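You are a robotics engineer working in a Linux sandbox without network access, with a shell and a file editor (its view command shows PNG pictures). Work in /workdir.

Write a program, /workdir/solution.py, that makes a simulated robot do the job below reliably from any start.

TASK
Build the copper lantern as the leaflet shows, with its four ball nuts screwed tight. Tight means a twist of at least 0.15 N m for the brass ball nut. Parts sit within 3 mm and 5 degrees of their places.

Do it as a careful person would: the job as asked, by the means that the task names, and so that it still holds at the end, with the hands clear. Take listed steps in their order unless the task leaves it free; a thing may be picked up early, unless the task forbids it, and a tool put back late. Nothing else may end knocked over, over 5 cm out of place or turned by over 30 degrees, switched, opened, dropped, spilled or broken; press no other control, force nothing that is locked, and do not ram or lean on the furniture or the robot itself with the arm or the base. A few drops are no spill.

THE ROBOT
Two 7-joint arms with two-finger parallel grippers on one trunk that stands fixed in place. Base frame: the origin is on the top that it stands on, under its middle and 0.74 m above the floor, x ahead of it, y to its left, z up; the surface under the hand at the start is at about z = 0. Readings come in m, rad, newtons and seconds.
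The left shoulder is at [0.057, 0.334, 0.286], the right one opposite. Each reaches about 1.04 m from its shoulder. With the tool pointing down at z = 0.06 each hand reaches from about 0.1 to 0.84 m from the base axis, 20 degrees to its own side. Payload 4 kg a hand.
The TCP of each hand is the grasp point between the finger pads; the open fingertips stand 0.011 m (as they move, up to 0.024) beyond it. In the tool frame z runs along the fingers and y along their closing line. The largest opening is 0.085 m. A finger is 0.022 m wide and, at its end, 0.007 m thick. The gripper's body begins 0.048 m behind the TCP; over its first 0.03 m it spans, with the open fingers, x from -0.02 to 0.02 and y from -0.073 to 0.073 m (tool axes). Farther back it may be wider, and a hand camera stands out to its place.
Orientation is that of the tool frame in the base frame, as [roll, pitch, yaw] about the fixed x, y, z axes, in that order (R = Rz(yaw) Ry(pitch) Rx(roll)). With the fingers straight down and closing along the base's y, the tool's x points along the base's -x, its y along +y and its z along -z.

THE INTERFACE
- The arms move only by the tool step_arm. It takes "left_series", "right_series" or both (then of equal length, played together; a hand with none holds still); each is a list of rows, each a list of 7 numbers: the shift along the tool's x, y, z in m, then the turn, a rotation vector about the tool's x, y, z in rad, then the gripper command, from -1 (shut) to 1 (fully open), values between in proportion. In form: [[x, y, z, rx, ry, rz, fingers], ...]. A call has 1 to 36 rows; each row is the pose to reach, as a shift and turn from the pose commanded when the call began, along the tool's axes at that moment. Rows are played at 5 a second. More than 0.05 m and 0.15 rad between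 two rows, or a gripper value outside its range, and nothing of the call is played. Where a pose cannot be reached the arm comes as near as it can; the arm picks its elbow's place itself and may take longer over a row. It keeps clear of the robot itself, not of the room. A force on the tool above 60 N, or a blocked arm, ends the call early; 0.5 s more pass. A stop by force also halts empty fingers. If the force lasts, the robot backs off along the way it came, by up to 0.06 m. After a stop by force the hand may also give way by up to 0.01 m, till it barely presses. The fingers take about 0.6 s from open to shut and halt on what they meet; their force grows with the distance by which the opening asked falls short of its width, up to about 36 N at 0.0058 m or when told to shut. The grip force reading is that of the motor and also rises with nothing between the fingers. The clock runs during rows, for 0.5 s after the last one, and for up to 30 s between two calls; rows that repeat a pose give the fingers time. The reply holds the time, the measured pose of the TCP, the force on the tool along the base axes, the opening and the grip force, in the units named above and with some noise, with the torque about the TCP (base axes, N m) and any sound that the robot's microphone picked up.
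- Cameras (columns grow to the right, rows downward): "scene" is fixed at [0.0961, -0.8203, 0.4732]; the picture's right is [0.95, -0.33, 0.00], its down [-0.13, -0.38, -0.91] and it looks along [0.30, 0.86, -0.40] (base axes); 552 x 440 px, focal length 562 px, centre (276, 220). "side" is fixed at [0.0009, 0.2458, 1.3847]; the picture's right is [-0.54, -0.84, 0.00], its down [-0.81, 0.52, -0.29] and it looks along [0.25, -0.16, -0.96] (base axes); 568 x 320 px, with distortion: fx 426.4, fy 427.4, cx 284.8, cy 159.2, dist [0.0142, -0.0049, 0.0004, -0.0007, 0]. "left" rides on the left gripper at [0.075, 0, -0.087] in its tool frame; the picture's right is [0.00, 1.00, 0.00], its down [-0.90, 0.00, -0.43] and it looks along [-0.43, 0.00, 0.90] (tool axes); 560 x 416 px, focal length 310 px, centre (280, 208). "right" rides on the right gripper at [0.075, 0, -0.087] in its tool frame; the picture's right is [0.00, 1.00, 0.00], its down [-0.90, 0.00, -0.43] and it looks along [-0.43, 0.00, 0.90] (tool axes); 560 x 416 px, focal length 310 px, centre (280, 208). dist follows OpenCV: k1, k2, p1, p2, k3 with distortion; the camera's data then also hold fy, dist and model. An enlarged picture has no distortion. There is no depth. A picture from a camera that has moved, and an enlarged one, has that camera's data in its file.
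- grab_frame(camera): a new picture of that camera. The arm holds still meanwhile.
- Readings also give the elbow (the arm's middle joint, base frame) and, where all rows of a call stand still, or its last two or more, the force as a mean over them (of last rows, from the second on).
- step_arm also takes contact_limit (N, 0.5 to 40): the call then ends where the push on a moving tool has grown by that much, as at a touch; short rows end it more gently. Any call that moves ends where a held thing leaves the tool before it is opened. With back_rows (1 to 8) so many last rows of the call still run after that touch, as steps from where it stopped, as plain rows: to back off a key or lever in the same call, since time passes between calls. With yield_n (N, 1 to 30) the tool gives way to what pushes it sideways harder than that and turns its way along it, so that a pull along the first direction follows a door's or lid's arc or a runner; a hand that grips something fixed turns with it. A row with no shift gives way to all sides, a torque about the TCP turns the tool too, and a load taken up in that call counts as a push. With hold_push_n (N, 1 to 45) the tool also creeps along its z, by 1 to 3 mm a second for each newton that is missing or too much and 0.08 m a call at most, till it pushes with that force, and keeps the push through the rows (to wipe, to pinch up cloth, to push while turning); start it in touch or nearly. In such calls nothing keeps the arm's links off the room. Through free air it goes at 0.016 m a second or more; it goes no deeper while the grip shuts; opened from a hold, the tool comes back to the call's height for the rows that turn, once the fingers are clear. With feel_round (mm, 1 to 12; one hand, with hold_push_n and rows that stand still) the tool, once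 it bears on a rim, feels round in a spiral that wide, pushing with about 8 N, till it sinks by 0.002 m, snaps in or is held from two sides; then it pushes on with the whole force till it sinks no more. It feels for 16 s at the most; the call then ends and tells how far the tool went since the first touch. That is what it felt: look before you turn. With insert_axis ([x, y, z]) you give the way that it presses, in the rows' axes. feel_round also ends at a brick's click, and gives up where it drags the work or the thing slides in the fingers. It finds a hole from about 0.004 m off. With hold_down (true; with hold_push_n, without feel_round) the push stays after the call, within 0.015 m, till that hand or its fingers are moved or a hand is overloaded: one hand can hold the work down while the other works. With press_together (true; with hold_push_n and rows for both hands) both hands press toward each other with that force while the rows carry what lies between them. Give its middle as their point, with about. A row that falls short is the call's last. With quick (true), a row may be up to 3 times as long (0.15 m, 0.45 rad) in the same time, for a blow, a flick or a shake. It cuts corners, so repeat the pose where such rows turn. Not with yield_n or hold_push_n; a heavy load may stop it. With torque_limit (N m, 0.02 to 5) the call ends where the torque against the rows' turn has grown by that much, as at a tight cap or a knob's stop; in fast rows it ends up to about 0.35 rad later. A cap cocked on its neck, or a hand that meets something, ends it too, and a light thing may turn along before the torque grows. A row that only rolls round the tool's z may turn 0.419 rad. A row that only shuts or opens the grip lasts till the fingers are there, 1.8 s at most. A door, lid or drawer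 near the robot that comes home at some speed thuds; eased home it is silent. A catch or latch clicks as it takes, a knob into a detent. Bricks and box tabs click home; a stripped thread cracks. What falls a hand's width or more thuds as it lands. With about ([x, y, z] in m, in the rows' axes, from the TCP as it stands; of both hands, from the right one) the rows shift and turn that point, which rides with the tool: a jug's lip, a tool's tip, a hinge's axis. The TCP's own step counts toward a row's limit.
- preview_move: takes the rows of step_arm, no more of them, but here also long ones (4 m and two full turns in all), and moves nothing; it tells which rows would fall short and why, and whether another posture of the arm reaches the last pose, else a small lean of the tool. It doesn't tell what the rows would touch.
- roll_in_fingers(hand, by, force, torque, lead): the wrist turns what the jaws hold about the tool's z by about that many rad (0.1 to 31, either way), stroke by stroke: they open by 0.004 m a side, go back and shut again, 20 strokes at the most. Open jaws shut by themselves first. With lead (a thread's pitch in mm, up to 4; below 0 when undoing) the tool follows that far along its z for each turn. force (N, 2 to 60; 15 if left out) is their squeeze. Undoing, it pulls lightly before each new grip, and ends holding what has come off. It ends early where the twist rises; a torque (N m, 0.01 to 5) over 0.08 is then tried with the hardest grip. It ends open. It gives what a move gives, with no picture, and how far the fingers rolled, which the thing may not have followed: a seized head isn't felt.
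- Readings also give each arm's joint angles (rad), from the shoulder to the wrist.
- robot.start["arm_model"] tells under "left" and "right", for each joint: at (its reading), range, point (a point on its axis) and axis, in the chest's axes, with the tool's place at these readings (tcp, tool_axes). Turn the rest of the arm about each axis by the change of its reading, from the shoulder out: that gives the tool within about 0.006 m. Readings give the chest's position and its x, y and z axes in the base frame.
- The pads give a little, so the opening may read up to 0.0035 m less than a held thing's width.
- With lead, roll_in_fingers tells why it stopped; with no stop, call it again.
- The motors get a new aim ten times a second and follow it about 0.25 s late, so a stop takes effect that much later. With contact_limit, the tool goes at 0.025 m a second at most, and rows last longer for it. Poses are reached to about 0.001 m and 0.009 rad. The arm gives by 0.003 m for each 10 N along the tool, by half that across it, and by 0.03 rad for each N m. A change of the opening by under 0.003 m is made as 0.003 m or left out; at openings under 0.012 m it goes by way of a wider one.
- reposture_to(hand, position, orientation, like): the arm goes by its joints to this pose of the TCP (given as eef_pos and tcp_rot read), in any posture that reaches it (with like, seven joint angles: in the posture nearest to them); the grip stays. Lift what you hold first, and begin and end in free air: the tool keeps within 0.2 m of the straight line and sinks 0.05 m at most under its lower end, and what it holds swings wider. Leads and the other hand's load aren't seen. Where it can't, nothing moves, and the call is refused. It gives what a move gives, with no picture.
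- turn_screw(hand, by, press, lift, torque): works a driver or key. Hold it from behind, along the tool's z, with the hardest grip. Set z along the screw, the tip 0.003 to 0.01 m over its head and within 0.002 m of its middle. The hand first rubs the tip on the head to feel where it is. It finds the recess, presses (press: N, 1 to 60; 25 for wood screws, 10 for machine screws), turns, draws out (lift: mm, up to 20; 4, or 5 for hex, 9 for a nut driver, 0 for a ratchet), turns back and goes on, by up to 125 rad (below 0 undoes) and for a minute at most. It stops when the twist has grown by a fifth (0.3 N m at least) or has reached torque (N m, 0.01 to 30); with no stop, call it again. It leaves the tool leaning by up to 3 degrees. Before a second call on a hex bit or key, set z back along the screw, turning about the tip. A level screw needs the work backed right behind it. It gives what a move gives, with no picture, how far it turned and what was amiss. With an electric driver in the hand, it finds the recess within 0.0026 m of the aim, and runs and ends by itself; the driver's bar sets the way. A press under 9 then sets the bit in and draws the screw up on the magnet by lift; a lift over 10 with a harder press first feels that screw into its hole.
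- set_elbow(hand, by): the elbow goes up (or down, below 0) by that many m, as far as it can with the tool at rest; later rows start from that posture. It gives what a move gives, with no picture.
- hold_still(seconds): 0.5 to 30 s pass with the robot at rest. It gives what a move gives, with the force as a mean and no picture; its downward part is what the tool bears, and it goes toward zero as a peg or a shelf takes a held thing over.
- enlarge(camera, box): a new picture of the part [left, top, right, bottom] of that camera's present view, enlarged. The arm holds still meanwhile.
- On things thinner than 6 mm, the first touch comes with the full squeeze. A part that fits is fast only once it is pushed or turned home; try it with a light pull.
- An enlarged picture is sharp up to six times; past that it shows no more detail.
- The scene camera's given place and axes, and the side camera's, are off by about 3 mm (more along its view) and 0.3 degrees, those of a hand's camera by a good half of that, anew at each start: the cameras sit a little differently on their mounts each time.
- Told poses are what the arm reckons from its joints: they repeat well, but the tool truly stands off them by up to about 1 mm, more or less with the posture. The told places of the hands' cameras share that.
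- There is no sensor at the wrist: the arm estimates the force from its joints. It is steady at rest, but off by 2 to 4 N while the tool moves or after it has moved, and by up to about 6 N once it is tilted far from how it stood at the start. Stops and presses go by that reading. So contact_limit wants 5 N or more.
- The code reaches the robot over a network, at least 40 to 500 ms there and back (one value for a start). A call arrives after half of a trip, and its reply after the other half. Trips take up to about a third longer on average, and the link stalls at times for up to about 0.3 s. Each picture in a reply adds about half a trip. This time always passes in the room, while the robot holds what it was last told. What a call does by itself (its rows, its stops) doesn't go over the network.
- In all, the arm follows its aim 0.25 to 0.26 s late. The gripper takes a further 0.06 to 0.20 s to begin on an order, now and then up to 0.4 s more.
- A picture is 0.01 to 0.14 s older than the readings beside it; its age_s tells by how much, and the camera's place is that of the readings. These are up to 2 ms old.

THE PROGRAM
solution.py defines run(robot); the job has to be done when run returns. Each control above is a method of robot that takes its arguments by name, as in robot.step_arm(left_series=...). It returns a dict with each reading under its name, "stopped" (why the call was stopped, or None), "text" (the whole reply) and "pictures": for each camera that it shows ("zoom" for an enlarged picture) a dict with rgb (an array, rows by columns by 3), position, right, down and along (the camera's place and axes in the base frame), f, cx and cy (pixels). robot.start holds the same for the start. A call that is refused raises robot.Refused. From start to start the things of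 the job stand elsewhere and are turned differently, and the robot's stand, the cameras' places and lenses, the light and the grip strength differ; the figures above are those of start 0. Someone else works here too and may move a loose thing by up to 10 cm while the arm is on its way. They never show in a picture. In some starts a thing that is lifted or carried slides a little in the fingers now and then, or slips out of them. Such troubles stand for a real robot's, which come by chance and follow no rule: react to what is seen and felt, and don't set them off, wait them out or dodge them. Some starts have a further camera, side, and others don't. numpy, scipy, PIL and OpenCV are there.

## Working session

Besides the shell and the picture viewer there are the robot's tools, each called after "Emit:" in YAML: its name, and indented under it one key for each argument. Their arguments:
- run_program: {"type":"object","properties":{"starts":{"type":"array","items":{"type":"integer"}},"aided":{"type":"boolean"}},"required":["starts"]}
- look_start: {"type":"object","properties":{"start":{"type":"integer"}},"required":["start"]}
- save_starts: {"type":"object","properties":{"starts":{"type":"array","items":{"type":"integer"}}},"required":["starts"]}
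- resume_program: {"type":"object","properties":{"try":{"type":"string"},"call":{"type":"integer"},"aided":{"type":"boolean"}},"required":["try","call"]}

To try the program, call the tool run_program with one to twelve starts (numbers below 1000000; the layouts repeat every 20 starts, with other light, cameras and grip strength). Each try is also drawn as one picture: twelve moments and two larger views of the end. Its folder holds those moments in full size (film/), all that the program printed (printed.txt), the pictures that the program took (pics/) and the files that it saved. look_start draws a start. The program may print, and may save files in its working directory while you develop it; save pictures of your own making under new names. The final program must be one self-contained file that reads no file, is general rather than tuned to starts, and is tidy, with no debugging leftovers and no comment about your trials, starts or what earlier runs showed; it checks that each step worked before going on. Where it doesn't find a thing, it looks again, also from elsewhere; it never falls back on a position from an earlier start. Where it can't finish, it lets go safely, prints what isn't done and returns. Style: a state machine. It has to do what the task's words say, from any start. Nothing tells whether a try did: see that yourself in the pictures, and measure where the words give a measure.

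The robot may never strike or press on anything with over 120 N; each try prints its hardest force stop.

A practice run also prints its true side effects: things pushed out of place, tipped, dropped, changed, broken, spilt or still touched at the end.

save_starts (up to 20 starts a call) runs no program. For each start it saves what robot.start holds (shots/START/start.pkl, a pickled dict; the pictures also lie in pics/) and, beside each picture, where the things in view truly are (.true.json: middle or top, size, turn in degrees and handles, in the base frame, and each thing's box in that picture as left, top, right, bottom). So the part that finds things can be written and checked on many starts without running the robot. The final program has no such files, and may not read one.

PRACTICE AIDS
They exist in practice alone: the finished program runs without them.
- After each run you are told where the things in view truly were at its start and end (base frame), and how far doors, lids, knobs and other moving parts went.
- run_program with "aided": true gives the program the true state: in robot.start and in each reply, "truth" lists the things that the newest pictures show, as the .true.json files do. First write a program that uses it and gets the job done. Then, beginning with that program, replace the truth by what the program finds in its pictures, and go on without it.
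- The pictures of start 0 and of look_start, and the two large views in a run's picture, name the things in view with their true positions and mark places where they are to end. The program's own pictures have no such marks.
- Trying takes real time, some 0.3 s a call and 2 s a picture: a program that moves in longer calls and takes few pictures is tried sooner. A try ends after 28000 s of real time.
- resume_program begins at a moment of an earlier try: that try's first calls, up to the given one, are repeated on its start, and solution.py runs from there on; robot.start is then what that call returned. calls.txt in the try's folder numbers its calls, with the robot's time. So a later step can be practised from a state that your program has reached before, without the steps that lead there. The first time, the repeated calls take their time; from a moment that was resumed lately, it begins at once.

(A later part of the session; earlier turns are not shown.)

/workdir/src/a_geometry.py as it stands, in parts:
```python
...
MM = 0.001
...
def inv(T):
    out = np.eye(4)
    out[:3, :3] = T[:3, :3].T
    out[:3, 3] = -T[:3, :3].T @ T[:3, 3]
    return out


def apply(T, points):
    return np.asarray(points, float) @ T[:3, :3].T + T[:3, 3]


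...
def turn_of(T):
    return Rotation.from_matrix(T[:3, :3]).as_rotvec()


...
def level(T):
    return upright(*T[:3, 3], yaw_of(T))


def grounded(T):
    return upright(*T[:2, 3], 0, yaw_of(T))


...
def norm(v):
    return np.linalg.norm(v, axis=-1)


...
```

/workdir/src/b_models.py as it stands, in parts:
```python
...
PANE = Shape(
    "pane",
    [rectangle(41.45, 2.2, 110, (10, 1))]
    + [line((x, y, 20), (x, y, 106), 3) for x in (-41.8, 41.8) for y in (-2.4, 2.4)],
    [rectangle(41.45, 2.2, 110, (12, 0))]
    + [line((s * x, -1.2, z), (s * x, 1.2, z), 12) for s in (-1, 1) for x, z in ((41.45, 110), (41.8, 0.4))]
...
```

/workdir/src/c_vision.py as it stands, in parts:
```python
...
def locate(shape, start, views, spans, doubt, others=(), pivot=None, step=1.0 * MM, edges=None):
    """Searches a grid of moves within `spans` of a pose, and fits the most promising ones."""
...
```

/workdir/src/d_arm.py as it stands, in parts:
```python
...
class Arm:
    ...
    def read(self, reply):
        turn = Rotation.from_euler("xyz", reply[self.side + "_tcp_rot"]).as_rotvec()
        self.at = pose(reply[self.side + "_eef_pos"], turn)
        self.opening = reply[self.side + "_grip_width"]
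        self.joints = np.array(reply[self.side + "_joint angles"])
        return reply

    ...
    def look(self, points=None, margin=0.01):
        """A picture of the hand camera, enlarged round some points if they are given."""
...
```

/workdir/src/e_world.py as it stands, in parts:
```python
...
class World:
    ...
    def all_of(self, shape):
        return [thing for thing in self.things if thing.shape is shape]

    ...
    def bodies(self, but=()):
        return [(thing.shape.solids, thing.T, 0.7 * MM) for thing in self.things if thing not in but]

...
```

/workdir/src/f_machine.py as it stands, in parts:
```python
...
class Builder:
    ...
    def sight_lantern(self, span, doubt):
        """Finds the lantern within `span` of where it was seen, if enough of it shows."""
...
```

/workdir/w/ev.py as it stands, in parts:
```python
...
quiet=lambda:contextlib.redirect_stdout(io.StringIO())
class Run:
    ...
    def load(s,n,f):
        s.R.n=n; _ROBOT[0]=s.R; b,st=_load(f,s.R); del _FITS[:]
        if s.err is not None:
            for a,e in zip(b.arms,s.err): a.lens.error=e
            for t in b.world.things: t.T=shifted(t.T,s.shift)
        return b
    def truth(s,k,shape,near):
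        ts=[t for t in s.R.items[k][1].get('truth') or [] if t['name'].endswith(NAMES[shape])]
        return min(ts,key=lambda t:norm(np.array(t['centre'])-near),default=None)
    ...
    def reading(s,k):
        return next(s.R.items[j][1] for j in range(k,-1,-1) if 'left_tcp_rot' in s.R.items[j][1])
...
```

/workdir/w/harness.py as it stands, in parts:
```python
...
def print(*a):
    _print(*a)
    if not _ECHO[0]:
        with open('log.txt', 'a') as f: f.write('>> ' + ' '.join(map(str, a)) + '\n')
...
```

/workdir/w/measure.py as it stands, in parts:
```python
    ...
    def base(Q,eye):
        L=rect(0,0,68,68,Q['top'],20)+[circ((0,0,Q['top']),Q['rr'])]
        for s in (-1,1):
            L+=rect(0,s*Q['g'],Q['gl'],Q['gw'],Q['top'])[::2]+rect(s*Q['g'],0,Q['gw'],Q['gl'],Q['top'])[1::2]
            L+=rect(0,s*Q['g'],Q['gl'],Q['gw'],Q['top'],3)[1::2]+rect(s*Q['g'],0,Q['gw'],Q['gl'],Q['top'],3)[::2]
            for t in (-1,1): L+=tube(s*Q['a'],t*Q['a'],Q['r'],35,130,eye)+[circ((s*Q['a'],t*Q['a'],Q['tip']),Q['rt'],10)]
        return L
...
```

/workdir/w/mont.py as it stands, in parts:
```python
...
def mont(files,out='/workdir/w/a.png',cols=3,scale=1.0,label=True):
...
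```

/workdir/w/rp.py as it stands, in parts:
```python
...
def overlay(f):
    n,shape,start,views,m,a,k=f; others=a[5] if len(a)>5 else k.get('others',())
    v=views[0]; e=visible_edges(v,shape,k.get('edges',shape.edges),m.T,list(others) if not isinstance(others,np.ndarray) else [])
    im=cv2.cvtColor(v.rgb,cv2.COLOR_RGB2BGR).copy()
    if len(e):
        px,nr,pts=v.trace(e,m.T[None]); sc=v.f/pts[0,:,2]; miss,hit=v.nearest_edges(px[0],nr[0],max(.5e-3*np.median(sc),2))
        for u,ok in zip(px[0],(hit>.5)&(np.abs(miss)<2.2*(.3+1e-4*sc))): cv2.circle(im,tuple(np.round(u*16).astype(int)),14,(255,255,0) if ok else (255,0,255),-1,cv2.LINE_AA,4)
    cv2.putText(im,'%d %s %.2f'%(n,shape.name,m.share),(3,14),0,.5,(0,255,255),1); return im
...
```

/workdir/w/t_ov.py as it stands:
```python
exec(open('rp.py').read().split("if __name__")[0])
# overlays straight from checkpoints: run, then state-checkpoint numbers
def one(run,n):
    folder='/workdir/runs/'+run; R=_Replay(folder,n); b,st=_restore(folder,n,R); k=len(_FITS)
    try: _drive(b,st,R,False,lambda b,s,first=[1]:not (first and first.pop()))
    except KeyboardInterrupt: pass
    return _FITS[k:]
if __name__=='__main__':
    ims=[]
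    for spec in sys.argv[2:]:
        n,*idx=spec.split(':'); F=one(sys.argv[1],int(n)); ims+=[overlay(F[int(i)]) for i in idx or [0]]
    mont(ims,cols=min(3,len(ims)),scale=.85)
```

```bash
cd /workdir; cat src/c_vision.py; ls; ls runs; ls w; cat w/ev.py
```

```text
# ---------------------------------------------------------------- vision

def camera_pose(picture):
    axes = np.column_stack([picture[k] for k in ("right", "down", "along")])
    return pose(picture["position"], Rotation.from_matrix(axes).as_rotvec())


class Lens:
    """One hand camera: its told mount, and the mounting error and colour cast found for it."""

    def __init__(self, picture, tool):
        self.mount = inv(tool) @ camera_pose(picture)
        self.f, self.size = picture["f"], np.array(picture["rgb"].shape[1::-1])
        self.error = np.eye(4)
        self.table_colours = []


class View:
    """One picture of a hand camera, with the hand's pose at that moment."""

    def __init__(self, picture, lens, tool, opening):
        self.lens, self.rgb, self.tool = lens, picture["rgb"], tool
        self.f, self.centre = picture["f"], np.array([picture["cx"], picture["cy"]]) - 0.5
        self.size = np.array(self.rgb.shape[1::-1])
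        self.smooth = cv2.GaussianBlur(self.rgb.astype(np.float32), (0, 0), 0.8)
        self.fields = {}
        self.clear = np.zeros(self.rgb.shape[:2], np.uint8)
        self.clear[3:-3, 3:-3] = 1
        for solid in finger_solids(opening):
            corners = apply(inv(lens.mount @ lens.error), solid.corners)
            corners = corners[:, None] + np.array([(1, 1, 0), (1, -1, 0), (-1, 1, 0), (-1, -1, 0)]) * 2 * MM
            outline = cv2.convexHull(self.pixels(corners).reshape(-1, 2).astype(np.int32))
            cv2.fillConvexPoly(self.clear, outline, 0)

    @property
    def camera(self):
        return self.tool @ self.lens.mount @ self.lens.error

    def pixels(self, seen):
        """Pixels of points that are given in the camera's frame."""
        return seen[..., :2] / np.maximum(seen[..., 2:], 0.01) * self.f + self.centre

    def project(self, points):
        return self.pixels(apply(inv(self.camera), points))

    def scale(self, point):
        """Pixels per metre at a point."""
        return self.f / max(apply(inv(self.camera), point)[2], 0.03)

    def sample(self, layer, pixels):
        index = np.clip((pixels + 0.5).astype(np.int32), 0, self.size - 1)
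        return layer[index[..., 1], index[..., 0]]

    def shows(self, pixels):
        return self.sample(self.clear, pixels) > 0

    def tints(self):
        """Red, blue and lightness of each pixel, against the table's own."""
        red, green, blue = np.log(self.smooth + 4).transpose(2, 0, 1)
        tints = np.dstack([red - green, blue - green, green])
        greenish = (tints[..., 0] < 0.03) & (tints[..., 1] < 0) & (green > 4) & (self.clear > 0)
        if greenish.mean() > 0.2:
            self.lens.table_colours.append(np.median(tints[greenish], axis=0))
        if not self.lens.table_colours:
            return tints - np.median(tints[self.clear > 0], axis=0)
        return tints - np.median(self.lens.table_colours, axis=0)

    def colour(self, name):
        if name not in self.fields:
            red, blue, light = self.tints.transpose(2, 0, 1)
            glint = (light > 0.4) & (red > 0.05) | (self.smooth[..., :2].min(axis=2) > 240)
            table = (np.abs(red) < 0.08) & (np.abs(blue) < 0.09) & (light > -1.2) & (light < 0.45)
            self.fields[name] = {
                "table": table,
                "any": ~table,
                "white": (light > 0.3) & (red < 0.2) & (blue > -0.07),
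                "walnut": (red > 0.2) & (blue > -0.3) & (light < 0.4),
                "copper": (red > 0.3) | glint,
                "brass": (blue < -0.25) & (red < 0.5) | glint,
                "metal": (red > 0.3) | (blue < -0.3) | glint}[name]
        return self.fields[name]

    def edge_field(self, blur):
        """Edge direction as a complex number of twice its angle, spread over `blur` pixels."""
        blur = round(max(blur, 0.7) * 2) / 2
        if blur not in self.fields:
            dx, dy = (cv2.Sobel(self.smooth, cv2.CV_32F, *d, scale=1 / 8) for d in ((1, 0), (0, 1)))
            power = (dx * dx + dy * dy).sum(axis=2)
            field = np.dstack([(dx * dx - dy * dy).sum(axis=2), 2 * (dx * dy).sum(axis=2)]) / (power + 30)[..., None]
            field = cv2.GaussianBlur(field, (0, 0), blur) * self.clear[..., None] * np.hypot(1, blur / 1.5)
            self.fields[blur] = field[..., 0] + 1j * field[..., 1]
        return self.fields[blur]

    def trace(self, edges, poses):
        """Pixels, unit normals and camera-frame points of model edges, for a stack of poses."""
        seen = inv(self.camera) @ poses
        points = edges[:, :3] @ seen[:, :3, :3].transpose(0, 2, 1) + seen[:, None, :3, 3]
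        tangents = edges[:, 3:6] @ seen[:, :3, :3].transpose(0, 2, 1)
        rounded = edges[:, 6] != 0
        if rounded.any():
            centre, axis, radius = points[:, rounded], tangents[:, rounded], edges[rounded, 6:]
            across = centre - axis * (centre * axis).sum(axis=-1, keepdims=True)
            sine = np.minimum(np.abs(radius) / np.maximum(norm(across), 1e-6)[..., None], 1)
            points[:, rounded] += (radius * np.sqrt(1 - sine ** 2) * unit(np.cross(axis, centre))
                                   - np.abs(radius) * sine * unit(across))
        along = unit(tangents[..., :2] * points[..., 2:] - points[..., :2] * tangents[..., 2:])
        return self.pixels(points), along[..., ::-1] * (1, -1), points

    def unhidden(self, points, bodies):
        """Which camera-frame points show; bodies are (solids, pose, margin)."""
        shown = self.shows(self.pixels(points))
        for solids, T, margin in bodies:
            to_body = inv(T) @ self.camera
            for solid in solids:
                shown[shown] = ~solid.hides(to_body[:3, 3], apply(to_body, points[shown]), margin)
        return shown

    def faint(self):
        """The change per pixel below which an edge is lost in the picture's grain."""
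        return 1.0 + 2.5 * np.percentile(norm(np.diff(self.smooth[::4], axis=1)), 35)

    def nearest_edges(self, pixels, normals, reach):
        """Distance in pixels along each normal to the likeliest edge, and how clear that is (0 to 1)."""
        steps = np.arange(-np.ceil(reach) - 1.5, np.ceil(reach) + 1.6, 0.5)
        profiles = []
        for aside in (-1.5, 0, 1.5):
            at = (pixels + normals[:, ::-1] * (aside, -aside))[:, None] + normals[:, None] * steps[:, None]
            profiles.append(cv2.remap(self.smooth, at.astype(np.float32), None, cv2.INTER_CUBIC,
                                      borderMode=cv2.BORDER_REPLICATE))
        profile, askew = sum(profiles) / 3, norm(profiles[2] - profiles[0])[:, 2:-2] / 3
        slope = norm(profile[:, 2:] - profile[:, :-2])
        before, here, after, steps = slope[:, :-2], slope[:, 1:-1], slope[:, 2:], steps[2:-2]
        power = ((here > before) & (here >= after)) * np.maximum(here ** 2 - 2 * askew ** 2, 0)
        clarity = power ** 2 / (power ** 2 + self.faint ** 4)
        best = np.arange(len(pixels)), (clarity * power ** 0.25 * np.exp(-(steps / reach) ** 2 * 1.5)).argmax(axis=1)
        bend = np.minimum(before[best] - 2 * here[best] + after[best], -1e-6)
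        return steps[best[1]] + np.clip(0.25 * (before[best] - after[best]) / bend, -0.5, 0.5), clarity[best]


class Match:
    """A fitted pose, the share of its visible edges that the pictures confirm, and their number."""

    def __init__(self, T, share, count):
        self.T, self.share, self.count = pose(T[:3, 3], turn_of(T)), share, count


def own_body(shape, T):
    return shape.solids, T, -0.4 * MM


def visible_edges(view, shape, edges, T, others):
    return edges[view.unhidden(view.trace(edges, T[None])[2][0], [own_body(shape, T)] + others)]


def edge_scores(view, edges, poses, blur):
    """How well a picture's edges bear out each pose."""
    field = view.edge_field(blur * view.scale(poses[len(poses) // 2, :3, 3]))
    scores = []
    for part in np.array_split(poses, len(poses) * len(edges) // 200000 + 1):
        pixels, normals, _ = view.trace(edges, part)
        shown = view.shows(pixels).mean(axis=1)
        agree = (view.sample(field, pixels) * (normals[..., 0] - 1j * normals[..., 1]) ** 2).real
        scores.append(agree.mean(axis=1) / np.maximum(shown, 0.6))
    return np.concatenate(scores)


def moved_about(pivot, moves, T):
    """T after each move (shift and turn, in the axes of the pivot)."""
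    steps = np.tile(np.eye(4), (len(moves), 1, 1))
    steps[:, :3, :3] = Rotation.from_rotvec(moves[:, 3:]).as_matrix()
    steps[:, :3, 3] = moves[:, :3]
    return pivot @ steps @ (inv(pivot) @ T)


def fit(shape, start, views, doubt, others=(), pivot=None, first=None, reach=2 * MM, edges=None):
    """Pulls the model's edges onto the pictures' edges.

    `start` is the expected pose and `doubt` its uncertainty (three shifts, three turns) about
    `pivot`. The search begins at the move `first` from there and looks `reach` far.
    """
    pivot = start if pivot is None else pivot
    edges = shape.edges if edges is None else edges
    move = np.zeros(6) if first is None else np.array(first, float)
    probes, doubt = np.vstack([np.zeros(6), np.eye(6) * 1e-5]), np.array(doubt, float)
    for turn, width in enumerate((reach, reach * 0.7, reach * 0.4, 0.6 * MM, 0.5 * MM, 0.5 * MM)):
        T = moved_about(pivot, move[None], start)[0]
        if turn in (0, 3):
            shown = [(view, visible_edges(view, shape, edges, T, list(others))) for view in views]
            shown = [(view, rows) for view, rows in shown if len(rows) > 5]
            if not shown:
                return Match(T, 0.0, 0)
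        slopes, misses, noise, spread, found = [], [], [], [], []
        for view, rows in shown:
            pixels, normals, points = view.trace(rows, moved_about(pivot, move + probes, start))
            scale = view.f / np.maximum(points[0, :, 2], 0.03)
            miss, hit = view.nearest_edges(pixels[0], normals[0], max(width * np.median(scale), 2.0))
            slopes.append(((pixels[1:] - pixels[0]) * normals[0]).sum(axis=2).T / 1e-5)
            misses.append(miss)
            found.append(hit)
            noise.append(0.3 + 0.1 * MM * scale)
            spread.append(np.maximum(0.4 * width * scale, noise[-1]))
        slopes, misses, noise, spread, found = map(np.concatenate, (slopes, misses, noise, spread, found))
        step = np.zeros(6)
        for _ in range(4):
            weights = found / (1 + ((misses - slopes @ step) / spread) ** 2) / noise ** 2 * min(1, 40 / len(misses))
            step = np.linalg.solve((slopes.T * weights) @ slopes + np.diag(doubt ** -2.0),
                                   (slopes.T * weights) @ misses - move / doubt ** 2)
        move += step
    confirmed = found * (np.abs(misses - slopes @ step) < 2.2 * noise)
    return Match(moved_about(pivot, move[None], start)[0], confirmed.mean(), len(confirmed))


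def peaks(points, scores, spacing, count):
    """Indices of the best scores whose points lie at least `spacing` apart."""
    scores, chosen = scores.copy(), []
    while len(chosen) < count and len(scores) and scores.max() > -np.inf:
        chosen.append(scores.argmax())
        scores[norm(points - points[chosen[-1]]) < spacing] = -np.inf
    return chosen


def locate(shape, start, views, spans, doubt, others=(), pivot=None, step=1.0 * MM, edges=None):
    """Searches a grid of moves within `spans` of a pose, and fits the most promising ones."""
    pivot = start if pivot is None else pivot
    edges = shape.edges if edges is None else edges
    lever = norm(apply(start, edges[:, :3]) - pivot[:3, 3]).max()
    steps = np.array([step] * 3 + [1.5 * step / lever] * 3)
    counts = np.round(np.array(spans) / steps).astype(int)
    grid = np.stack(np.meshgrid(*(np.arange(-n, n + 1) for n in counts)), axis=-1).reshape(-1, 6)
    poses, scores = moved_about(pivot, grid * steps, start), np.zeros(len(grid))
    for view in views:
        rows = visible_edges(view, shape, edges, start, list(others))
        if len(rows) > 5:
            scores += edge_scores(view, rows[::len(rows) // 120 + 1], poses, 0.6 * step) * len(rows)
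    matches = [fit(shape, start, views, doubt, others, pivot, grid[k] * steps, 1.3 * step, edges)
               for k in peaks(grid, scores, 1.9, 4)]
    return max(matches, key=lambda m: m.share * np.sqrt(m.count))


def resting_doubt(shape):
    """Uncertainty of a thing that stands on something level."""
    return [0.02, 0.02, 0.5 * MM, 0.02 if shape is PANE else 0.002, 0.002, 0.3 if shape.period else 1e-6]


def best_of(values, needed):
    """Mean of the `needed` best values over the views (rows)."""
    return np.sort(values, axis=0)[-needed:].mean(axis=0)


def colour_share(view, shape, T, others=()):
    """Share of the shape's spots that have its colour; None where they don't show."""
    spots = apply(inv(view.camera) @ T, shape.spots)
    shown = view.unhidden(spots, list(others))
    if shown.mean() < 0.5:
        return None
    return view.sample(view.colour(shape.colour), view.pixels(spots[shown])).mean()


def detect(shape, views, places, others=(), count=1):
    """Looks for upright things of a shape with their feet at the given places; the best come first."""
    needed, votes = min(2, len(views)), []
    for view in views:
        pixels = view.project(places[:, None] + shape.spots)
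        votes.append((view.sample(view.colour(shape.colour), pixels) & view.shows(pixels)).mean(axis=1))
    places = places[best_of(np.array(votes), needed) > 0.7]
    yaws = np.arange(0, shape.period, 4.5 * MM / shape.radius) if shape.period else [0]
    poses = np.tile([upright(yaw=a) for a in yaws], (len(places), 1, 1, 1))
    poses[..., :3, 3] = places[:, None]
    scores = np.zeros((len(views), *poses.shape[:2]))
    for k, view in enumerate(views):
        near = view.shows(view.project(places + UP * shape.bold[0, 2]))
        if near.any():
            scores[k, near] = edge_scores(view, shape.bold, poses[near].reshape(-1, 4, 4), 1.5 * MM).reshape(
                -1, len(yaws))
    scores = best_of(scores, needed)
    proposals = [poses[k, scores[k].argmax()] for k in peaks(places, scores.max(axis=1), 0.012, 3 * count + 5)]
    matches = []
    for T in proposals:
        good = [v for v in views if (colour_share(v, shape, T, others) or 0) > 0.5]
        good = sorted(good, key=lambda v: apart(v.camera, T))[:3]
        if len(good) >= needed:
            matches.append(fit(shape, T, good, resting_doubt(shape), others, reach=3 * MM))
    places = np.array([m.T[:3, 3] for m in matches])
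    return [matches[k] for k in peaks(places, np.array([m.share for m in matches]), 0.02, count + 3)]


def calibrate(lens, views, T):
    """Finds a camera's mounting error from views of the base under several headings."""
    marks = np.array([(x, y, z) for x, y in RODS for z in (25, 145)]) * MM
    for spans, doubt in (((6 * MM, 6 * MM, 0, 0, 0, 0.04), 0.02), ((0,) * 6, 0.01)):
        matches = [locate(BASE, T, [view], spans, [0.01, 0.01, 0.004, doubt, doubt, 0.1], step=1.5 * MM)
                   for view in views]
        seen = [(view, view.project(apply(m.T, marks))) for view, m in zip(views, matches) if m.share > 0.5]
        if len(seen) < 3:
            raise Trouble("the base did not show well enough to check the camera")

        def misses(x):
            lens.error = pose(x[:3], x[3:6])
            points = apply(T @ pose(x[6:9], x[9:]), marks)
            sizes = [(view.project(points) - pixels).ravel() / view.scale(T[:3, 3]) for view, pixels in seen]
            return np.r_[np.concatenate(sizes) / (0.4 * MM), x[:3] / (2 * MM), x[3:6] / 0.004,
                         (x[8] + T[2, 3]) / (0.2 * MM), x[9:11] / 0.002]

        x = least_squares(misses, np.zeros(12), x_scale=1e-3, loss="soft_l1").x
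        if np.median(np.abs(misses(x))) > 1.5:
            lens.error = np.eye(4)
            raise Trouble("the views of the base disagree")
        T = upright(*apply(T, x[6:9])[:2], 0, yaw_of(T) + x[11])
    return T
pics
runs
shots
solution.py
src
start0
w
002_start1
003_start0
004_start0
005_start0
006_start1
006_start11
006_start14
006_start3
007_start0
008_start0
009_start0
010_start0
011_start0
012_start0
012_start1
012_start2
012_start3
012_start4
012_start5
012_start6
012_start7
013_start10
013_start11
013_start12
013_start13
013_start14
013_start15
013_start16
013_start17
013_start18
013_start19
013_start8
013_start9
014_start0
015_start0
a.png
b.png
cal_012_start0.pkl
cal_012_start1.pkl
cal_012_start2.pkl
cal_012_start3.pkl
cal_012_start4.pkl
cal_012_start5.pkl
cal_012_start6.pkl
cal_012_start7.pkl
col.py
dev.py
ev.py
eyeR.npy
harness.py
lg.py
lib0.py
m2.py
measure.py
mk.sh
mont.py
o1.txt
o2.txt
pic.py
po.py
rp.py
sheet.py
sheet0.png
sheet1.png
sheet2.png
sheet3.png
sheet4.png
sub.py
survey_prog.py
t1.py
t2.py
t_aim.py
t_b1.py
t_bundle.py
t_chk.py
t_const.py
t_const2.py
t_det.py
t_det2.py
t_hold.py
t_lan.py
t_nut.py
t_ov.py
t_plan.py
t_post.py
t_re.py
t_seat.py
t_slide.py
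t_stock.py
world_0.pkl
world_1.pkl
world_10.pkl
world_11.pkl
world_12.pkl
world_13.pkl
world_14.pkl
world_15.pkl
world_16.pkl
world_17.pkl
world_18.pkl
world_19.pkl
world_2.pkl
world_3.pkl
world_4.pkl
world_5.pkl
world_6.pkl
world_7.pkl
world_8.pkl
world_9.pkl
x_survey.py
x_torque.py
exec(open('t_ov.py').read().split("\nif __name__")[0])
import io,contextlib
NAMES={HOLDER:'holder',TEA_LIGHT:'light',POST:'post',PANE:'pane',FRAME:'frame',NUT:'nut',ROOF:'roof',BASE:'base'}
quiet=lambda:contextlib.redirect_stdout(io.StringIO())
class Run:
    def __init__(s,run):
        s.run=run; s.folder='/workdir/runs/'+run; s.R=_Replay(s.folder,0); _ROBOT[0]=s.R; s.err=None
        s.cks=[(int(os.path.basename(f)[:4]),os.path.basename(f)[5:-4],f) for f in sorted(glob.glob(s.folder+'/ck/*.pkl'),key=lambda f:(os.path.basename(f)[:4],os.path.getmtime(f)))]
        if run[:3]=='012':
            f='/workdir/w/cal_%s.pkl'%run
            if not os.path.exists(f):
                b=Builder(s.R); b.world.find_parts=b.world.map_room=lambda v:None
                with quiet(): b.survey()
                pickle.dump(([a.lens.error for a in b.arms],b.world.base.T),open(f,'wb')); del _FITS[:]
            s.err,T=pickle.load(open(f,'rb')); old=_load([f for n,st,f in s.cks if st=='CHOOSE'][0],s.R)[0].world.base.T; s.shift=(T-old)[:3,3]
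    def load(s,n,f):
        s.R.n=n; _ROBOT[0]=s.R; b,st=_load(f,s.R); del _FITS[:]
        if s.err is not None:
            for a,e in zip(b.arms,s.err): a.lens.error=e
            for t in b.world.things: t.T=shifted(t.T,s.shift)
        return b
    def truth(s,k,shape,near):
        ts=[t for t in s.R.items[k][1].get('truth') or [] if t['name'].endswith(NAMES[shape])]
        return min(ts,key=lambda t:norm(np.array(t['centre'])-near),default=None)
    def holds(s):
        """(call, builder at ALIGN with held from a fresh grasp estimate)"""
        for i,(n,st,f) in enumerate(s.cks):
            if st=='GRASP' and [c[1] for c in s.cks[i+1:i+3]]==['CARRY','ALIGN']:
                b=s.load(n,f)
                if b.plan.thing.T[2,3]>.013: continue
                with quiet():
                    try: b.sight_part(.004,.04)
                    except Trouble: continue
                share=_FITS[0][4].share
                b.plan.arm.read(s.R.items[s.cks[i+1][0]][1]); held=b.grip_held()
                b=s.load(*s.cks[i+2][::2]); b.held=held; yield s.cks[i+2][0],b,share
    def reading(s,k):
        return next(s.R.items[j][1] for j in range(k,-1,-1) if 'left_tcp_rot' in s.R.items[j][1])
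LAYOUTS=['012_start%d'%s for s in range(8)]+['013_start%d'%s for s in range(8,20)]
def surveyed(run):
    """builder after calibration + the survey views"""
    R=_Replay('/workdir/runs/'+run,0); _ROBOT[0]=R; b=Builder(R); V=[]
    b.world.find_parts=V.extend; b.world.map_room=lambda v:None
    with quiet(): b.survey()
    del b.world.find_parts,b.world.map_room,_FITS[:]
    seen={}
    for k in sorted(R.items)[:45]:
        for t in R.items[k][1].get('truth') or []: seen[t['name'],tuple(np.round(t['centre'],2))]=t
    return b,V,list(seen.values())
```

View /workdir/start0/pics/000_scene.png

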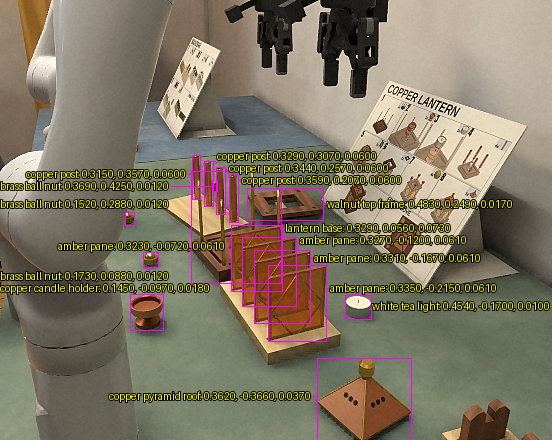

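```bash
cd /workdir; ls runs/012_start0 runs/012_start0/film | head -50; python3 w/lg.py 012_start0 0 120 | cut -c1-260 | head -150; cat w/t_seat.py
```

```text
runs/012_start0:
calls.txt
ck
film
film.png
log.txt
pics
printed.txt
rec.pkl
solution.py

runs/012_start0/film:
00_0s.png
01_36s.png
02_91s.png
03_141s.png
04_213s.png
05_297s.png
06_413s.png
07_574s.png
08_794s.png
09_979s.png
10_1220s.png
11_1437s.png
#0 t=0 SURVEY
 #33 l lantern base 0.94/466 [1.5 -0.7 -0.3] [2 -0 2]
 #33 l lantern base 0.92/466 [-0.4 -0.0 -0.1] [0 -3 2]
 #33 l lantern base 0.95/466 [0.2 1.6 -0.5] [-2 0 2]
 #33 l lantern base 0.97/465 [1.8 1.6 -0.1] [-1 1 2]
 #33 l lantern base 0.94/466 [0.0 -0.1 -0.0] [2 0 0]
 #33 l lantern base 0.92/466 [-0.1 0.0 0.1] [1 -2 0]
 #33 l lantern base 0.95/466 [0.1 -0.0 -0.2] [-1 -0 -0]
 #33 l lantern base 0.97/465 [-0.0 0.1 0.1] [-1 1 -0]
 #43 l lantern base 0.92/465 [-1.8 -0.8 0.2] [1 -1 0]
 #43 l lantern base 0.95/468 [-1.6 -0.7 0.3] [-0 -0 0]
 #43 l lantern base 0.97/466 [-2.0 -0.9 0.3] [-1 -2 0]
 #43 l lantern base 0.97/452 [-1.7 -0.9 0.3] [1 -3 0]
 #43 l lantern base 0.91/465 [-0.1 -0.0 -0.0] [1 0 0]
 #43 l lantern base 0.95/468 [0.2 0.0 0.0] [-1 1 -0]
 #43 l lantern base 0.98/466 [-0.1 -0.0 0.0] [-1 -0 -0]
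 #43 l lantern base 0.97/452 [0.0 -0. 0.0] [0 -1 0]
 #43 l pane rack 0.93/173 [-0.4 0.3 -0.5] [-0 0 3]
 #43 l pane rack 0.93/173 [-0.4 0.3 -0.6] [-0 0 3]
 #43 l post rack 0.37/190 [0.7 -2.9 0.1] [-0 -0 32]
 #43 l post rack 0.98/197 [0.5 0.1 0.4] [-0 -0 -1]
#43 t=96 CHOOSE
#44 t=96 APPROACH candle holder left cost 0.2 lean 0 [144.1 -97.8 -0.1]
 #46 l candle holder 0.92/131 [0.1 -0.5 -0.0] [0 -0 -0]
#49 t=123 GRASP
 #50 l candle holder 0.97/160 [-0.2 -0.1 0.1] [-0 -0 -0]
#52 t=126 CARRY
#54 t=132 ALIGN
 #55 fit candle holder 0.39/117 [-0.9 0.0 0.1] [-0 -7 -0]  TRUE holder(328,56,193 y-167 t0)
 #55 l candle holder 0.99/114 [1.7 0.1 -2.7] [0 -3 -0]
 #56 l lantern 0.97/379 [-0. -0. 0.2] [-0 -0 0]
 #61 l lantern 0.88/207 [-0.1 -0.2 -0.7] [-1 0 -4]  TRUE holder(328,56,49 y-172 t0)
#64 t=149 INSERT
 #65 row 19 (left hand): touch
 touched True at -0.8 mm
 #66 l lantern 0.89/201 [-0.2 0.2 0.1] [1 0 2]  TRUE holder(328,56,38 y-172 t0)
#66 t=153 RELEASE
#68 t=158 CHECK
 #70 l lantern 1.00/400 [0.2 0.4 0.5] [-0 -1 1]
 #71 l candle holder 0.98/128 [-0.4 -0.1 0.1] [-0 -0 -0]
 #71 l candle holder 0.98/128 [-0.5 -0.1 5.1] [-0 -1 -0]
 off [-0.4 0.1 -0.1] 0.0006446824448364953
#71 t=159 CHOOSE
#74 t=166 APPROACH tea light right cost 1.2 lean 0 [452.9 -170.7 -0.0]
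 #77 l tea light 0.99/107 [0.0 -0.3 -0.2] [-0 -0 0]
#80 t=182 GRASP
 #81 l tea light 0.95/108 [-0.0 -0.2 -0.0] [-0 -0 0]
#83 t=185 CARRY
#85 t=191 ALIGN
 #86 fit tea light 0.97/67 [0.9 0.4 0.1] [-1 1 -0]  TRUE light(327,56,185 y-113 t0)
 #86 l tea light 1.00/69 [0.6 0.3 -1.9] [0 7 -0]
 #87 l lantern 0.99/406 [0.2 -0.3 -0.3] [-0 -0 -0]
 #93 l lantern 0.96/256 [-0.0 -0.2 -0.4] [-0 -0 -0]  TRUE light(328,57,72 y-113 t1)
#95 t=207 INSERT
 #96 row 22 (right hand): touch
 touched True at -0.9 mm
 #97 l lantern 0.91/246 [0.2 -0. 0.0] [-0 1 -1]  TRUE light(328,57,57 y-113 t0)
#97 t=212 RELEASE
#99 t=216 CHECK
 #101 l lantern 0.91/418 [-0.2 0.5 0.0] [0 -0 2]
 #102 l tea light 1.00/84 [-0.5 -1.3 0.4] [2 -1 -0]
 #102 l tea light 1.00/84 [-0.8 -1.4 5.8] [7 -10 -0]
 off [-0.7 1.2 -0.4] 0.0031701329591951755
#102 t=217 CHOOSE
#106 t=227 APPROACH post left cost 0.5 lean 0 [314.1 356.5 9.9]
 #108 l post 0.99/134 [-0.0 0.1 -0.0] [-1 0 -0]
#111 t=240 GRASP
 #112 l post 0.98/134 [-0.3 -0.1 0.2] [-0 0 -0]
#114 t=243 CARRY
#116 t=250 ALIGN
 #117 fit post 0.92/97 [0.6 -0.0 0.2] [3 3 -0]  TRUE post(283,-4,225 y-80 t0)
 #117 l post 0.97/93 [-2.5 0.1 -1.7] [1 -18 -0]
 #118 l lantern 0.89/414 [-0.1 0.4 0.4] [0 -1 1]
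"""true offsets of seated parts over time"""
import sys,pickle,numpy as np
from collections import defaultdict
def load(run):
    f=open('/workdir/runs/'+run+'/rec.pkl','rb'); tr={}
    try:
        while True:
            k,name,r=pickle.load(f)
            if r.get('truth') and r['pictures']: tr[k]=r['truth']
    except EOFError: return tr
kind=sys.argv[1]
for run in sys.argv[2:]:
    tr=load(run); H=defaultdict(list)
    for k in sorted(tr):
        b=[t for t in tr[k] if t['name']=='lantern base']
        if not b: continue
        b=b[0]; a=np.radians(b['yaw']); R=np.array([[np.cos(a),np.sin(a)],[-np.sin(a),np.cos(a)]])
        for t in tr[k]:
            if not t['name'].endswith(kind): continue
            p=R@(np.array(t['centre'][:2])-b['centre'][:2])*1e3
            if np.abs(p).max()>62 or t['foot_top_z'][0]>{'pane':.016,'post':.028,'nut':.138,'frame':.128}.get(kind,1): continue
            s=np.round(p/52); d=p-52*s
            if kind=='pane': d=np.array([d@s,d@[s[1],-s[0]]])
            H[tuple(s)].append((k,t['tilt'],*d))
    for s,h in H.items():
        out=[]; i=0
        while i<len(h):
            j=i
            while j<len(h) and h[j][1]==h[i][1]: j+=1
            m=np.mean([x[2:] for x in h[i:j]],0); out.append('#%d t%d (%.1f %.1f)x%d'%(h[i][0],h[i][1],*m,j-i)); i=j
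        print(run[4:],np.array(s,int),' '.join(out[:9]))
```

```bash
cd /workdir/w; python3 t_seat.py pane 012_start{0..7} | cut -c1-250; cat t_chk.py; cat t_ov.py | head -60
```

```text
start0 [-1  0] #228 t0 (0.3 0.3)x77
start0 [1 0] #290 t0 (-0.4 -0.1)x47
start0 [0 1] #318 t1 (0.7 -1.7)x1 #322 t0 (0.5 -0.6)x49
start0 [ 0 -1] #376 t1 (-0.5 0.2)x1 #380 t3 (2.6 -0.4)x4 #406 t0 (-0.4 -0.7)x26 #523 t19 (0.4 -1.5)x1 #530 t18 (1.3 -0.9)x2
start1 [1 0] #272 t0 (-0.7 -1.0)x1 #276 t3 (2.4 -0.2)x4
start2 [1 0] #269 t0 (0.0 0.1)x57
start2 [-1  0] #293 t0 (-1.0 -0.9)x1 #297 t3 (2.0 -0.9)x4 #367 t0 (-1.0 -0.9)x1 #371 t3 (2.6 -1.0)x24
start2 [0 1] #321 t1 (-1.0 0.1)x1 #325 t2 (-2.0 0.1)x22 #390 t3 (-2.9 0.1)x18
start3 [-1  0] #242 t0 (0.0 0.0)x133
start3 [0 1] #270 t0 (0.0 0.1)x125
start3 [1 0] #354 t1 (1.0 0.1)x1 #358 t0 (0.0 -0.4)x98
start3 [ 0 -1] #381 t0 (0.0 -0.0)x91
start4 [1 0] #219 t0 (-0.8 -0.6)x109
start4 [-1  0] #250 t0 (0.1 -0.1)x101
start4 [0 1] #282 t0 (0.1 -1.0)x93
start4 [ 0 -1] #354 t0 (-0.3 -0.2)x71
start5 [-1  0] #216 t0 (-0.1 -1.2)x1 #220 t3 (-3.3 -0.8)x98
start5 [1 0] #242 t0 (0.1 0.1)x91
start5 [0 1] #269 t0 (-0.6 0.3)x83
start5 [ 0 -1] #330 t1 (1.2 -0.6)x1 #334 t0 (0.2 -0.3)x4 #360 t1 (1.4 0.4)x1 #364 t0 (0.2 -0.3)x55
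start6 [-1  0] #254 t0 (0.0 -0.1)x31
start7 [ 0 -1] #231 t0 (-0.4 0.4)x41
start7 [0 1] #262 t0 (-0.1 -0.8)x5 #304 t3 (2.7 -1.1)x22
exec(open('ev.py').read())
from collections import defaultdict
S=defaultdict(list); bad=[]
only=sys.argv[1].split(',') if sys.argv[1]!='all' else None
for run in sys.argv[2:] or ['012_start%d'%s for s in range(8)]:
    r=Run(run)
    for i,(n,st,f) in enumerate(r.cks[:-1]):
        if st!='CHECK': continue
        pics=[k for k in range(n+1,r.cks[i+1][0]+1) if r.R.items[k][0]=='enlarge']
        b=r.load(n,f); sh=b.job.shape
        if b.plan.seat is None or only and NAMES[sh] not in only or len(pics)<2: continue
        arm=b.plan.arm; arm.read(r.reading(pics[0])); r.R.n=pics[0]-1
        b.world.base.T=grounded(b.world.base.T); b.plan.thing.T=b.goal()
        with quiet():
            try: b.sight_lantern(6*MM,5*MM); T=b.sight_placed()
            except Trouble as e: T=None
        F=_FITS[1:]; goal=b.goal(); t=r.truth(pics[1],sh,apply(goal,sh.middle))
        if T is None: print(run[4:],n,NAMES[sh],'LOST',[f[4].share for f in F]); bad+=F[:1]; continue
        ds=[(inv(goal)@f[4].T) for f in F]; offs=[(apply(D,sh.middle)-sh.middle)*1e3 for D in ds]
        d=(apply(inv(goal)@T,sh.middle)-sh.middle)*1e3
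        S[NAMES[sh]].append([F[0][4].share,F[-1][4].share-F[0][4].share,*d,np.degrees(tilt_of(T))])
        if norm(d)>1.5 or t and t['tilt'] or F[0][4].share<.7: print(run[4:],n,NAMES[sh],*['%.2f/%d %s t%.1f |'%(f[4].share,f[4].count,o.round(1),np.degrees(tilt_of(D))) for f,o,D in zip(F,offs,ds)],'true tilt',t and t['tilt']); bad+=F[:1]
for k,v in S.items():
    v=np.array(v); print(k,len(v),'share',np.percentile(v[:,0],[0,10,50]),'gain',v[:,1].max().round(2),'median',np.median(v[:,2:],0),'max',np.abs(v[:,2:]).max(0))
if bad: mont([overlay(f) for f in bad[::len(bad)//9+1]],cols=3,scale=.8)
exec(open('rp.py').read().split("if __name__")[0])
# overlays straight from checkpoints: run, then state-checkpoint numbers
def one(run,n):
    folder='/workdir/runs/'+run; R=_Replay(folder,n); b,st=_restore(folder,n,R); k=len(_FITS)
    try: _drive(b,st,R,False,lambda b,s,first=[1]:not (first and first.pop()))
    except KeyboardInterrupt: pass
    return _FITS[k:]
if __name__=='__main__':
    ims=[]
    for spec in sys.argv[2:]:
        n,*idx=spec.split(':'); F=one(sys.argv[1],int(n)); ims+=[overlay(F[int(i)]) for i in idx or [0]]
    mont(ims,cols=min(3,len(ims)),scale=.85)
```

```bash
cd /workdir; for s in 0 1 2 3 4 5 6 7; do echo "== $s"; cat runs/012_start$s/printed.txt | cut -c1-200 | head -30; done
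```

```text
== 0
CARRY: left arm: stopped in row 8 (left hand): the held thing left the tool; the commanded pose is now the measured one
CHECK: the pane sits 3 mm off its place
CHECK: the pane sits 8 mm off its place
CHECK: the ball nut sits 3 mm off its place
ALIGN: the lantern is not where it was
ALIGN: the ball nut met something on its way down
ALIGN: the ball nut met something on its way down
ALIGN: the ball nut met something on its way down
CARRY: right arm: the arm fell short
ALIGN: the ball nut met something on its way down
Not done: 3 x ball nut
Not done: 1 x roof
GIVE_UP: right arm: the arm fell short
== 1
INSERT: the pane stopped 12 mm above its seat
INSERT: the pane stopped 11 mm above its seat
CHECK: the pane sits 6 mm off its place
INSERT: the pane found nothing to stand on
INSERT: the lantern is not where it was
ALIGN: the pane met something on its way down
ALIGN: the pane met something on its way down
Not done: 4 x pane
Not done: 1 x top frame
Not done: 4 x ball nut
Not done: 1 x roof
== 2
GRASP: the tea light is not where it was
CHECK: the pane sits 8 mm off its place
CHECK: the lantern is not where it was
ALIGN: the pane met something on its way down
ALIGN: the pane met something on its way down
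ALIGN: the pane met something on its way down
ALIGN: the pane met something on its way down
ALIGN: the pane met something on its way down
ALIGN: the pane met something on its way down
ALIGN: the pane met something on its way down
Not done: 2 x pane
Not done: 1 x top frame
Not done: 4 x ball nut
Not done: 1 x roof
== 3
INSERT: the candle holder stopped 6 mm above its seat
ALIGN: the pane met something on its way down
ALIGN: the pane met something on its way down
ALIGN: the lantern is not where it was
CHOOSE: neither arm can move the ball nut
APPROACH: the ball nut is not where it was
CHOOSE: neither arm can move the ball nut
APPROACH: the ball nut is not where it was
CHOOSE: neither arm can move the ball nut
APPROACH: the ball nut is not where it was
CHOOSE: neither arm can move the ball nut
Not done: 1 x ball nut
Not done: 1 x roof
== 4
ALIGN: the lantern is not where it was
GRASP: the ball nut is not where it was
SCREW: the ball nut does not come tight
SCREW: the ball nut does not come tight
ALIGN: the ball nut met something on its way down
ALIGN: the ball nut met something on its way down
ALIGN: the ball nut met something on its way down
ALIGN: the ball nut met something on its way down
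ALIGN: the ball nut met something on its way down
Not done: 3 x ball nut
Not done: 1 x roof
== 5
GRASP: the fingers did not take the pane
CHECK: the pane sits 3 mm off its place
GRASP: the roof is not where it was
The lantern is built.
== 6
APPROACH: the post is not where it was
INSERT: the pane stopped 11 mm above its seat
INSERT: the pane stopped 11 mm above its seat
INSERT: the pane stopped 11 mm above its seat
INSERT: the pane stopped 11 mm above its seat
INSERT: the pane stopped 11 mm above its seat
INSERT: the pane stopped 14 mm above its seat
ALIGN: the pane met something on its way down
Not done: 3 x pane
Not done: 1 x top frame
Not done: 4 x ball nut
Not done: 1 x roof
== 7
CHECK: the pane sits 3 mm off its place
INSERT: the pane stopped 15 mm above its seat
ALIGN: the lantern is not where it was
ALIGN: the pane met something on its way down
ALIGN: the pane met something on its way down
ALIGN: the pane met something on its way down
ALIGN: the pane met something on its way down
Not done: 3 x pane
Not done: 1 x top frame
Not done: 4 x ball nut
Not done: 1 x roof
```

```bash
cd /workdir/w; cat > t_lean.py <<'EOF'
exec(open('ev.py').read())
rows=[]; bad=[]
for run in sys.argv[1:] or ['012_start%d'%s for s in range(8)]:
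    r=Run(run)
    for i,(n,st,f) in enumerate(r.cks[:-1]):
        if st!='CHECK': continue
        pics=[k for k in range(n+1,r.cks[i+1][0]+1) if r.R.items[k][0]=='enlarge']
        b=r.load(n,f); sh=b.job.shape
        if b.plan.seat is None or sh is not PANE or len(pics)<2: continue
        arm=b.plan.arm; arm.read(r.reading(pics[0])); r.R.n=pics[0]-1
        b.world.base.T=grounded(b.world.base.T); b.plan.thing.T=b.goal(); b.plan.thing.seat=b.plan.seat
        with quiet():
            try: b.sight_lantern(6*MM,5*MM)
            except Trouble as e: continue
            view=_FITS[0][3][0]; own=arm.look(b.plan.thing.corners,.008)
            out=[]
            for t,v in [(t,view) for t in b.world.all_of(PANE) if t.seat is not None]+[(b.plan.thing,own)]:
                goal=level(b.world.base.T)@t.seat
                m=locate(PANE,goal,[v],(1*MM,0,0,.06,0,0),[1*MM,.7*MM,.5*MM,.05,.005,.01],b.world.bodies(but=[t]))
                D=inv(goal)@m.T; tr=r.truth(pics[1],PANE,apply(goal,PANE.middle)); tt=tr['tilt'] if tr and norm(np.array(tr['centre'])-apply(goal,PANE.middle))<.012 else None
                lean=np.degrees(turn_of(D)[0]); out.append('%s%.2f/%d %.1f (t%s) y%.1f'%('*'*(v is own),m.share,m.count,lean,tt,apply(D,PANE.middle)[1]*1e3))
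                if tt is not None and abs(abs(lean)-tt)>1: bad.append(_FITS[-1]); out[-1]+=' !!'
        print(run[4:],n,' | '.join(out))
if bad: mont([overlay(f) for f in bad[::len(bad)//9+1]],cols=3,scale=.8)
EOF
python3 t_lean.py
```

```text
start0 230 0.95/91 0.2 (t0) y0.3 | *0.96/88 0.0 (t0) y0.1
start0 292 0.92/116 -0.3 (t0) y0.1 | 0.92/85 -0.2 (t0) y-0.2 | *0.95/85 -0.3 (t0) y-0.3
start0 320 0.89/60 -0.7 (t0) y0.4 | 0.91/91 0.1 (t0) y0.3 | *0.96/91 0.0 (t0) y0.3
start0 347 0.97/98 -0.4 (t0) y0.2 | 0.87/116 0.1 (t0) y-0.1 | 0.92/85 0.0 (t0) y0.1 | *0.87/85 0.0 (t0) y0.1
start0 378 0.94/116 -0.1 (t0) y-0.1 | 0.97/98 -0.5 (t0) y0.3 | 0.95/78 -0.5 (t0) y0.1 | 0.92/91 3.2 (t3) y-3.1 | *0.99/92 3.1 (t3) y-3.2
start0 408 0.79/75 0.3 (t0) y0.1 | 0.96/100 -0.4 (t0) y0.4 | 0.92/115 0.1 (t0) y-0.3 | 0.94/88 0.4 (t0) y-0.0 | *0.94/81 0.3 (t0) y-0.1
start1 274 0.93/92 3.4 (t3) y-2.8 | *0.96/92 3.4 (t3) y-2.8
start2 271 0.93/85 -0.1 (t0) y-0.0 | *0.93/85 -0.1 (t0) y-0.0
start2 295 0.95/116 -0.4 (t0) y0.3 | 0.94/91 2.9 (t3) y-2.6 | *0.96/91 2.9 (t3) y-2.7
start2 369 0.86/116 -0.4 (t0) y0.4 | 0.93/92 3.3 (t3) y-2.7 | *0.95/92 3.1 (t3) y-2.8
start3 244 0.97/93 -0.3 (t0) y-0.6 | *0.99/93 -0.4 (t0) y-0.6
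start3 272 0.93/109 0.5 (t0) y-0.0 | 0.91/86 0.3 (t0) y-0.1 | *0.93/92 0.1 (t0) y-0.4
start3 356 0.98/96 -0.1 (t0) y-0.0 | 0.90/116 0.1 (t0) y-0.4 | 1.00/85 0.4 (t0) y0.4 | *1.00/87 0.4 (t0) y0.4
start3 383 0.95/116 0.2 (t0) y-0.3 | 0.94/91 -0.4 (t0) y0.2 | 0.96/96 -0.5 (t0) y0.3 | 1.00/79 0.0 (t0) y-0.1 | *0.94/79 0.0 (t0) y-0.0
start4 221 0.96/91 0.1 (t0) y0.0 | *0.92/91 0.1 (t0) y0.1
start4 252 0.93/88 0.1 (t0) y0.4 | 0.95/116 -0.4 (t0) y-0.1 | *0.96/87 0.1 (t0) y0.3
start4 284 0.95/107 0.1 (t0) y0.4 | 0.99/73 0.2 (t0) y-0.4 | 0.96/91 0.1 (t0) y0.1 | *0.88/87 0.2 (t0) y0.0
start4 356 0.93/116 0.0 (t0) y0.2 | 0.93/77 -0.4 (t0) y0.0 | 0.98/98 -0.5 (t0) y0.2 | 0.96/85 0.0 (t0) y-0.3 | *0.95/88 0.0 (t0) y-0.1
start5 218 0.93/92 -2.6 (t3) y2.2 | *0.98/92 -2.6 (t3) y2.2
start5 244 0.96/88 -0.2 (t0) y0.0 | 0.95/116 -2.9 (t3) y2.8 | *0.95/88 -0.1 (t0) y0.0
start5 271 0.97/75 0.1 (t0) y0.2 | 0.97/87 0.1 (t0) y-0.0 | 0.97/116 -2.7 (t3) y2.7 | *0.90/86 0.0 (t0) y-0.2
start5 332 0.96/76 -0.4 (t0) y0.0 | 0.92/98 -0.2 (t0) y0.2 | 0.95/106 -2.9 (t3) y3.0 | 0.96/91 0.0 (t0) y0.4 | *0.95/89 -0.1 (t0) y0.4
start5 362 0.94/106 -0.1 (t0) y0.1 | 0.97/102 -0.4 (t0) y0.0 | 0.95/83 -3.8 (t3) y3.3 | 0.93/92 -0.2 (t0) y0.1 | *0.94/90 -0.1 (t0) y0.2
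start6 256 0.94/91 0.1 (t0) y0.3 | *0.94/91 0.1 (t0) y0.2
start7 233 0.85/91 -0.4 (t0) y-0.6 | *0.88/89 -0.6 (t0) y-0.6
start7 264 0.97/116 -0.5 (t0) y0.3 | 0.95/93 0.6 (t0) y0.2 | *0.89/92 0.6 (t0) y0.2
```

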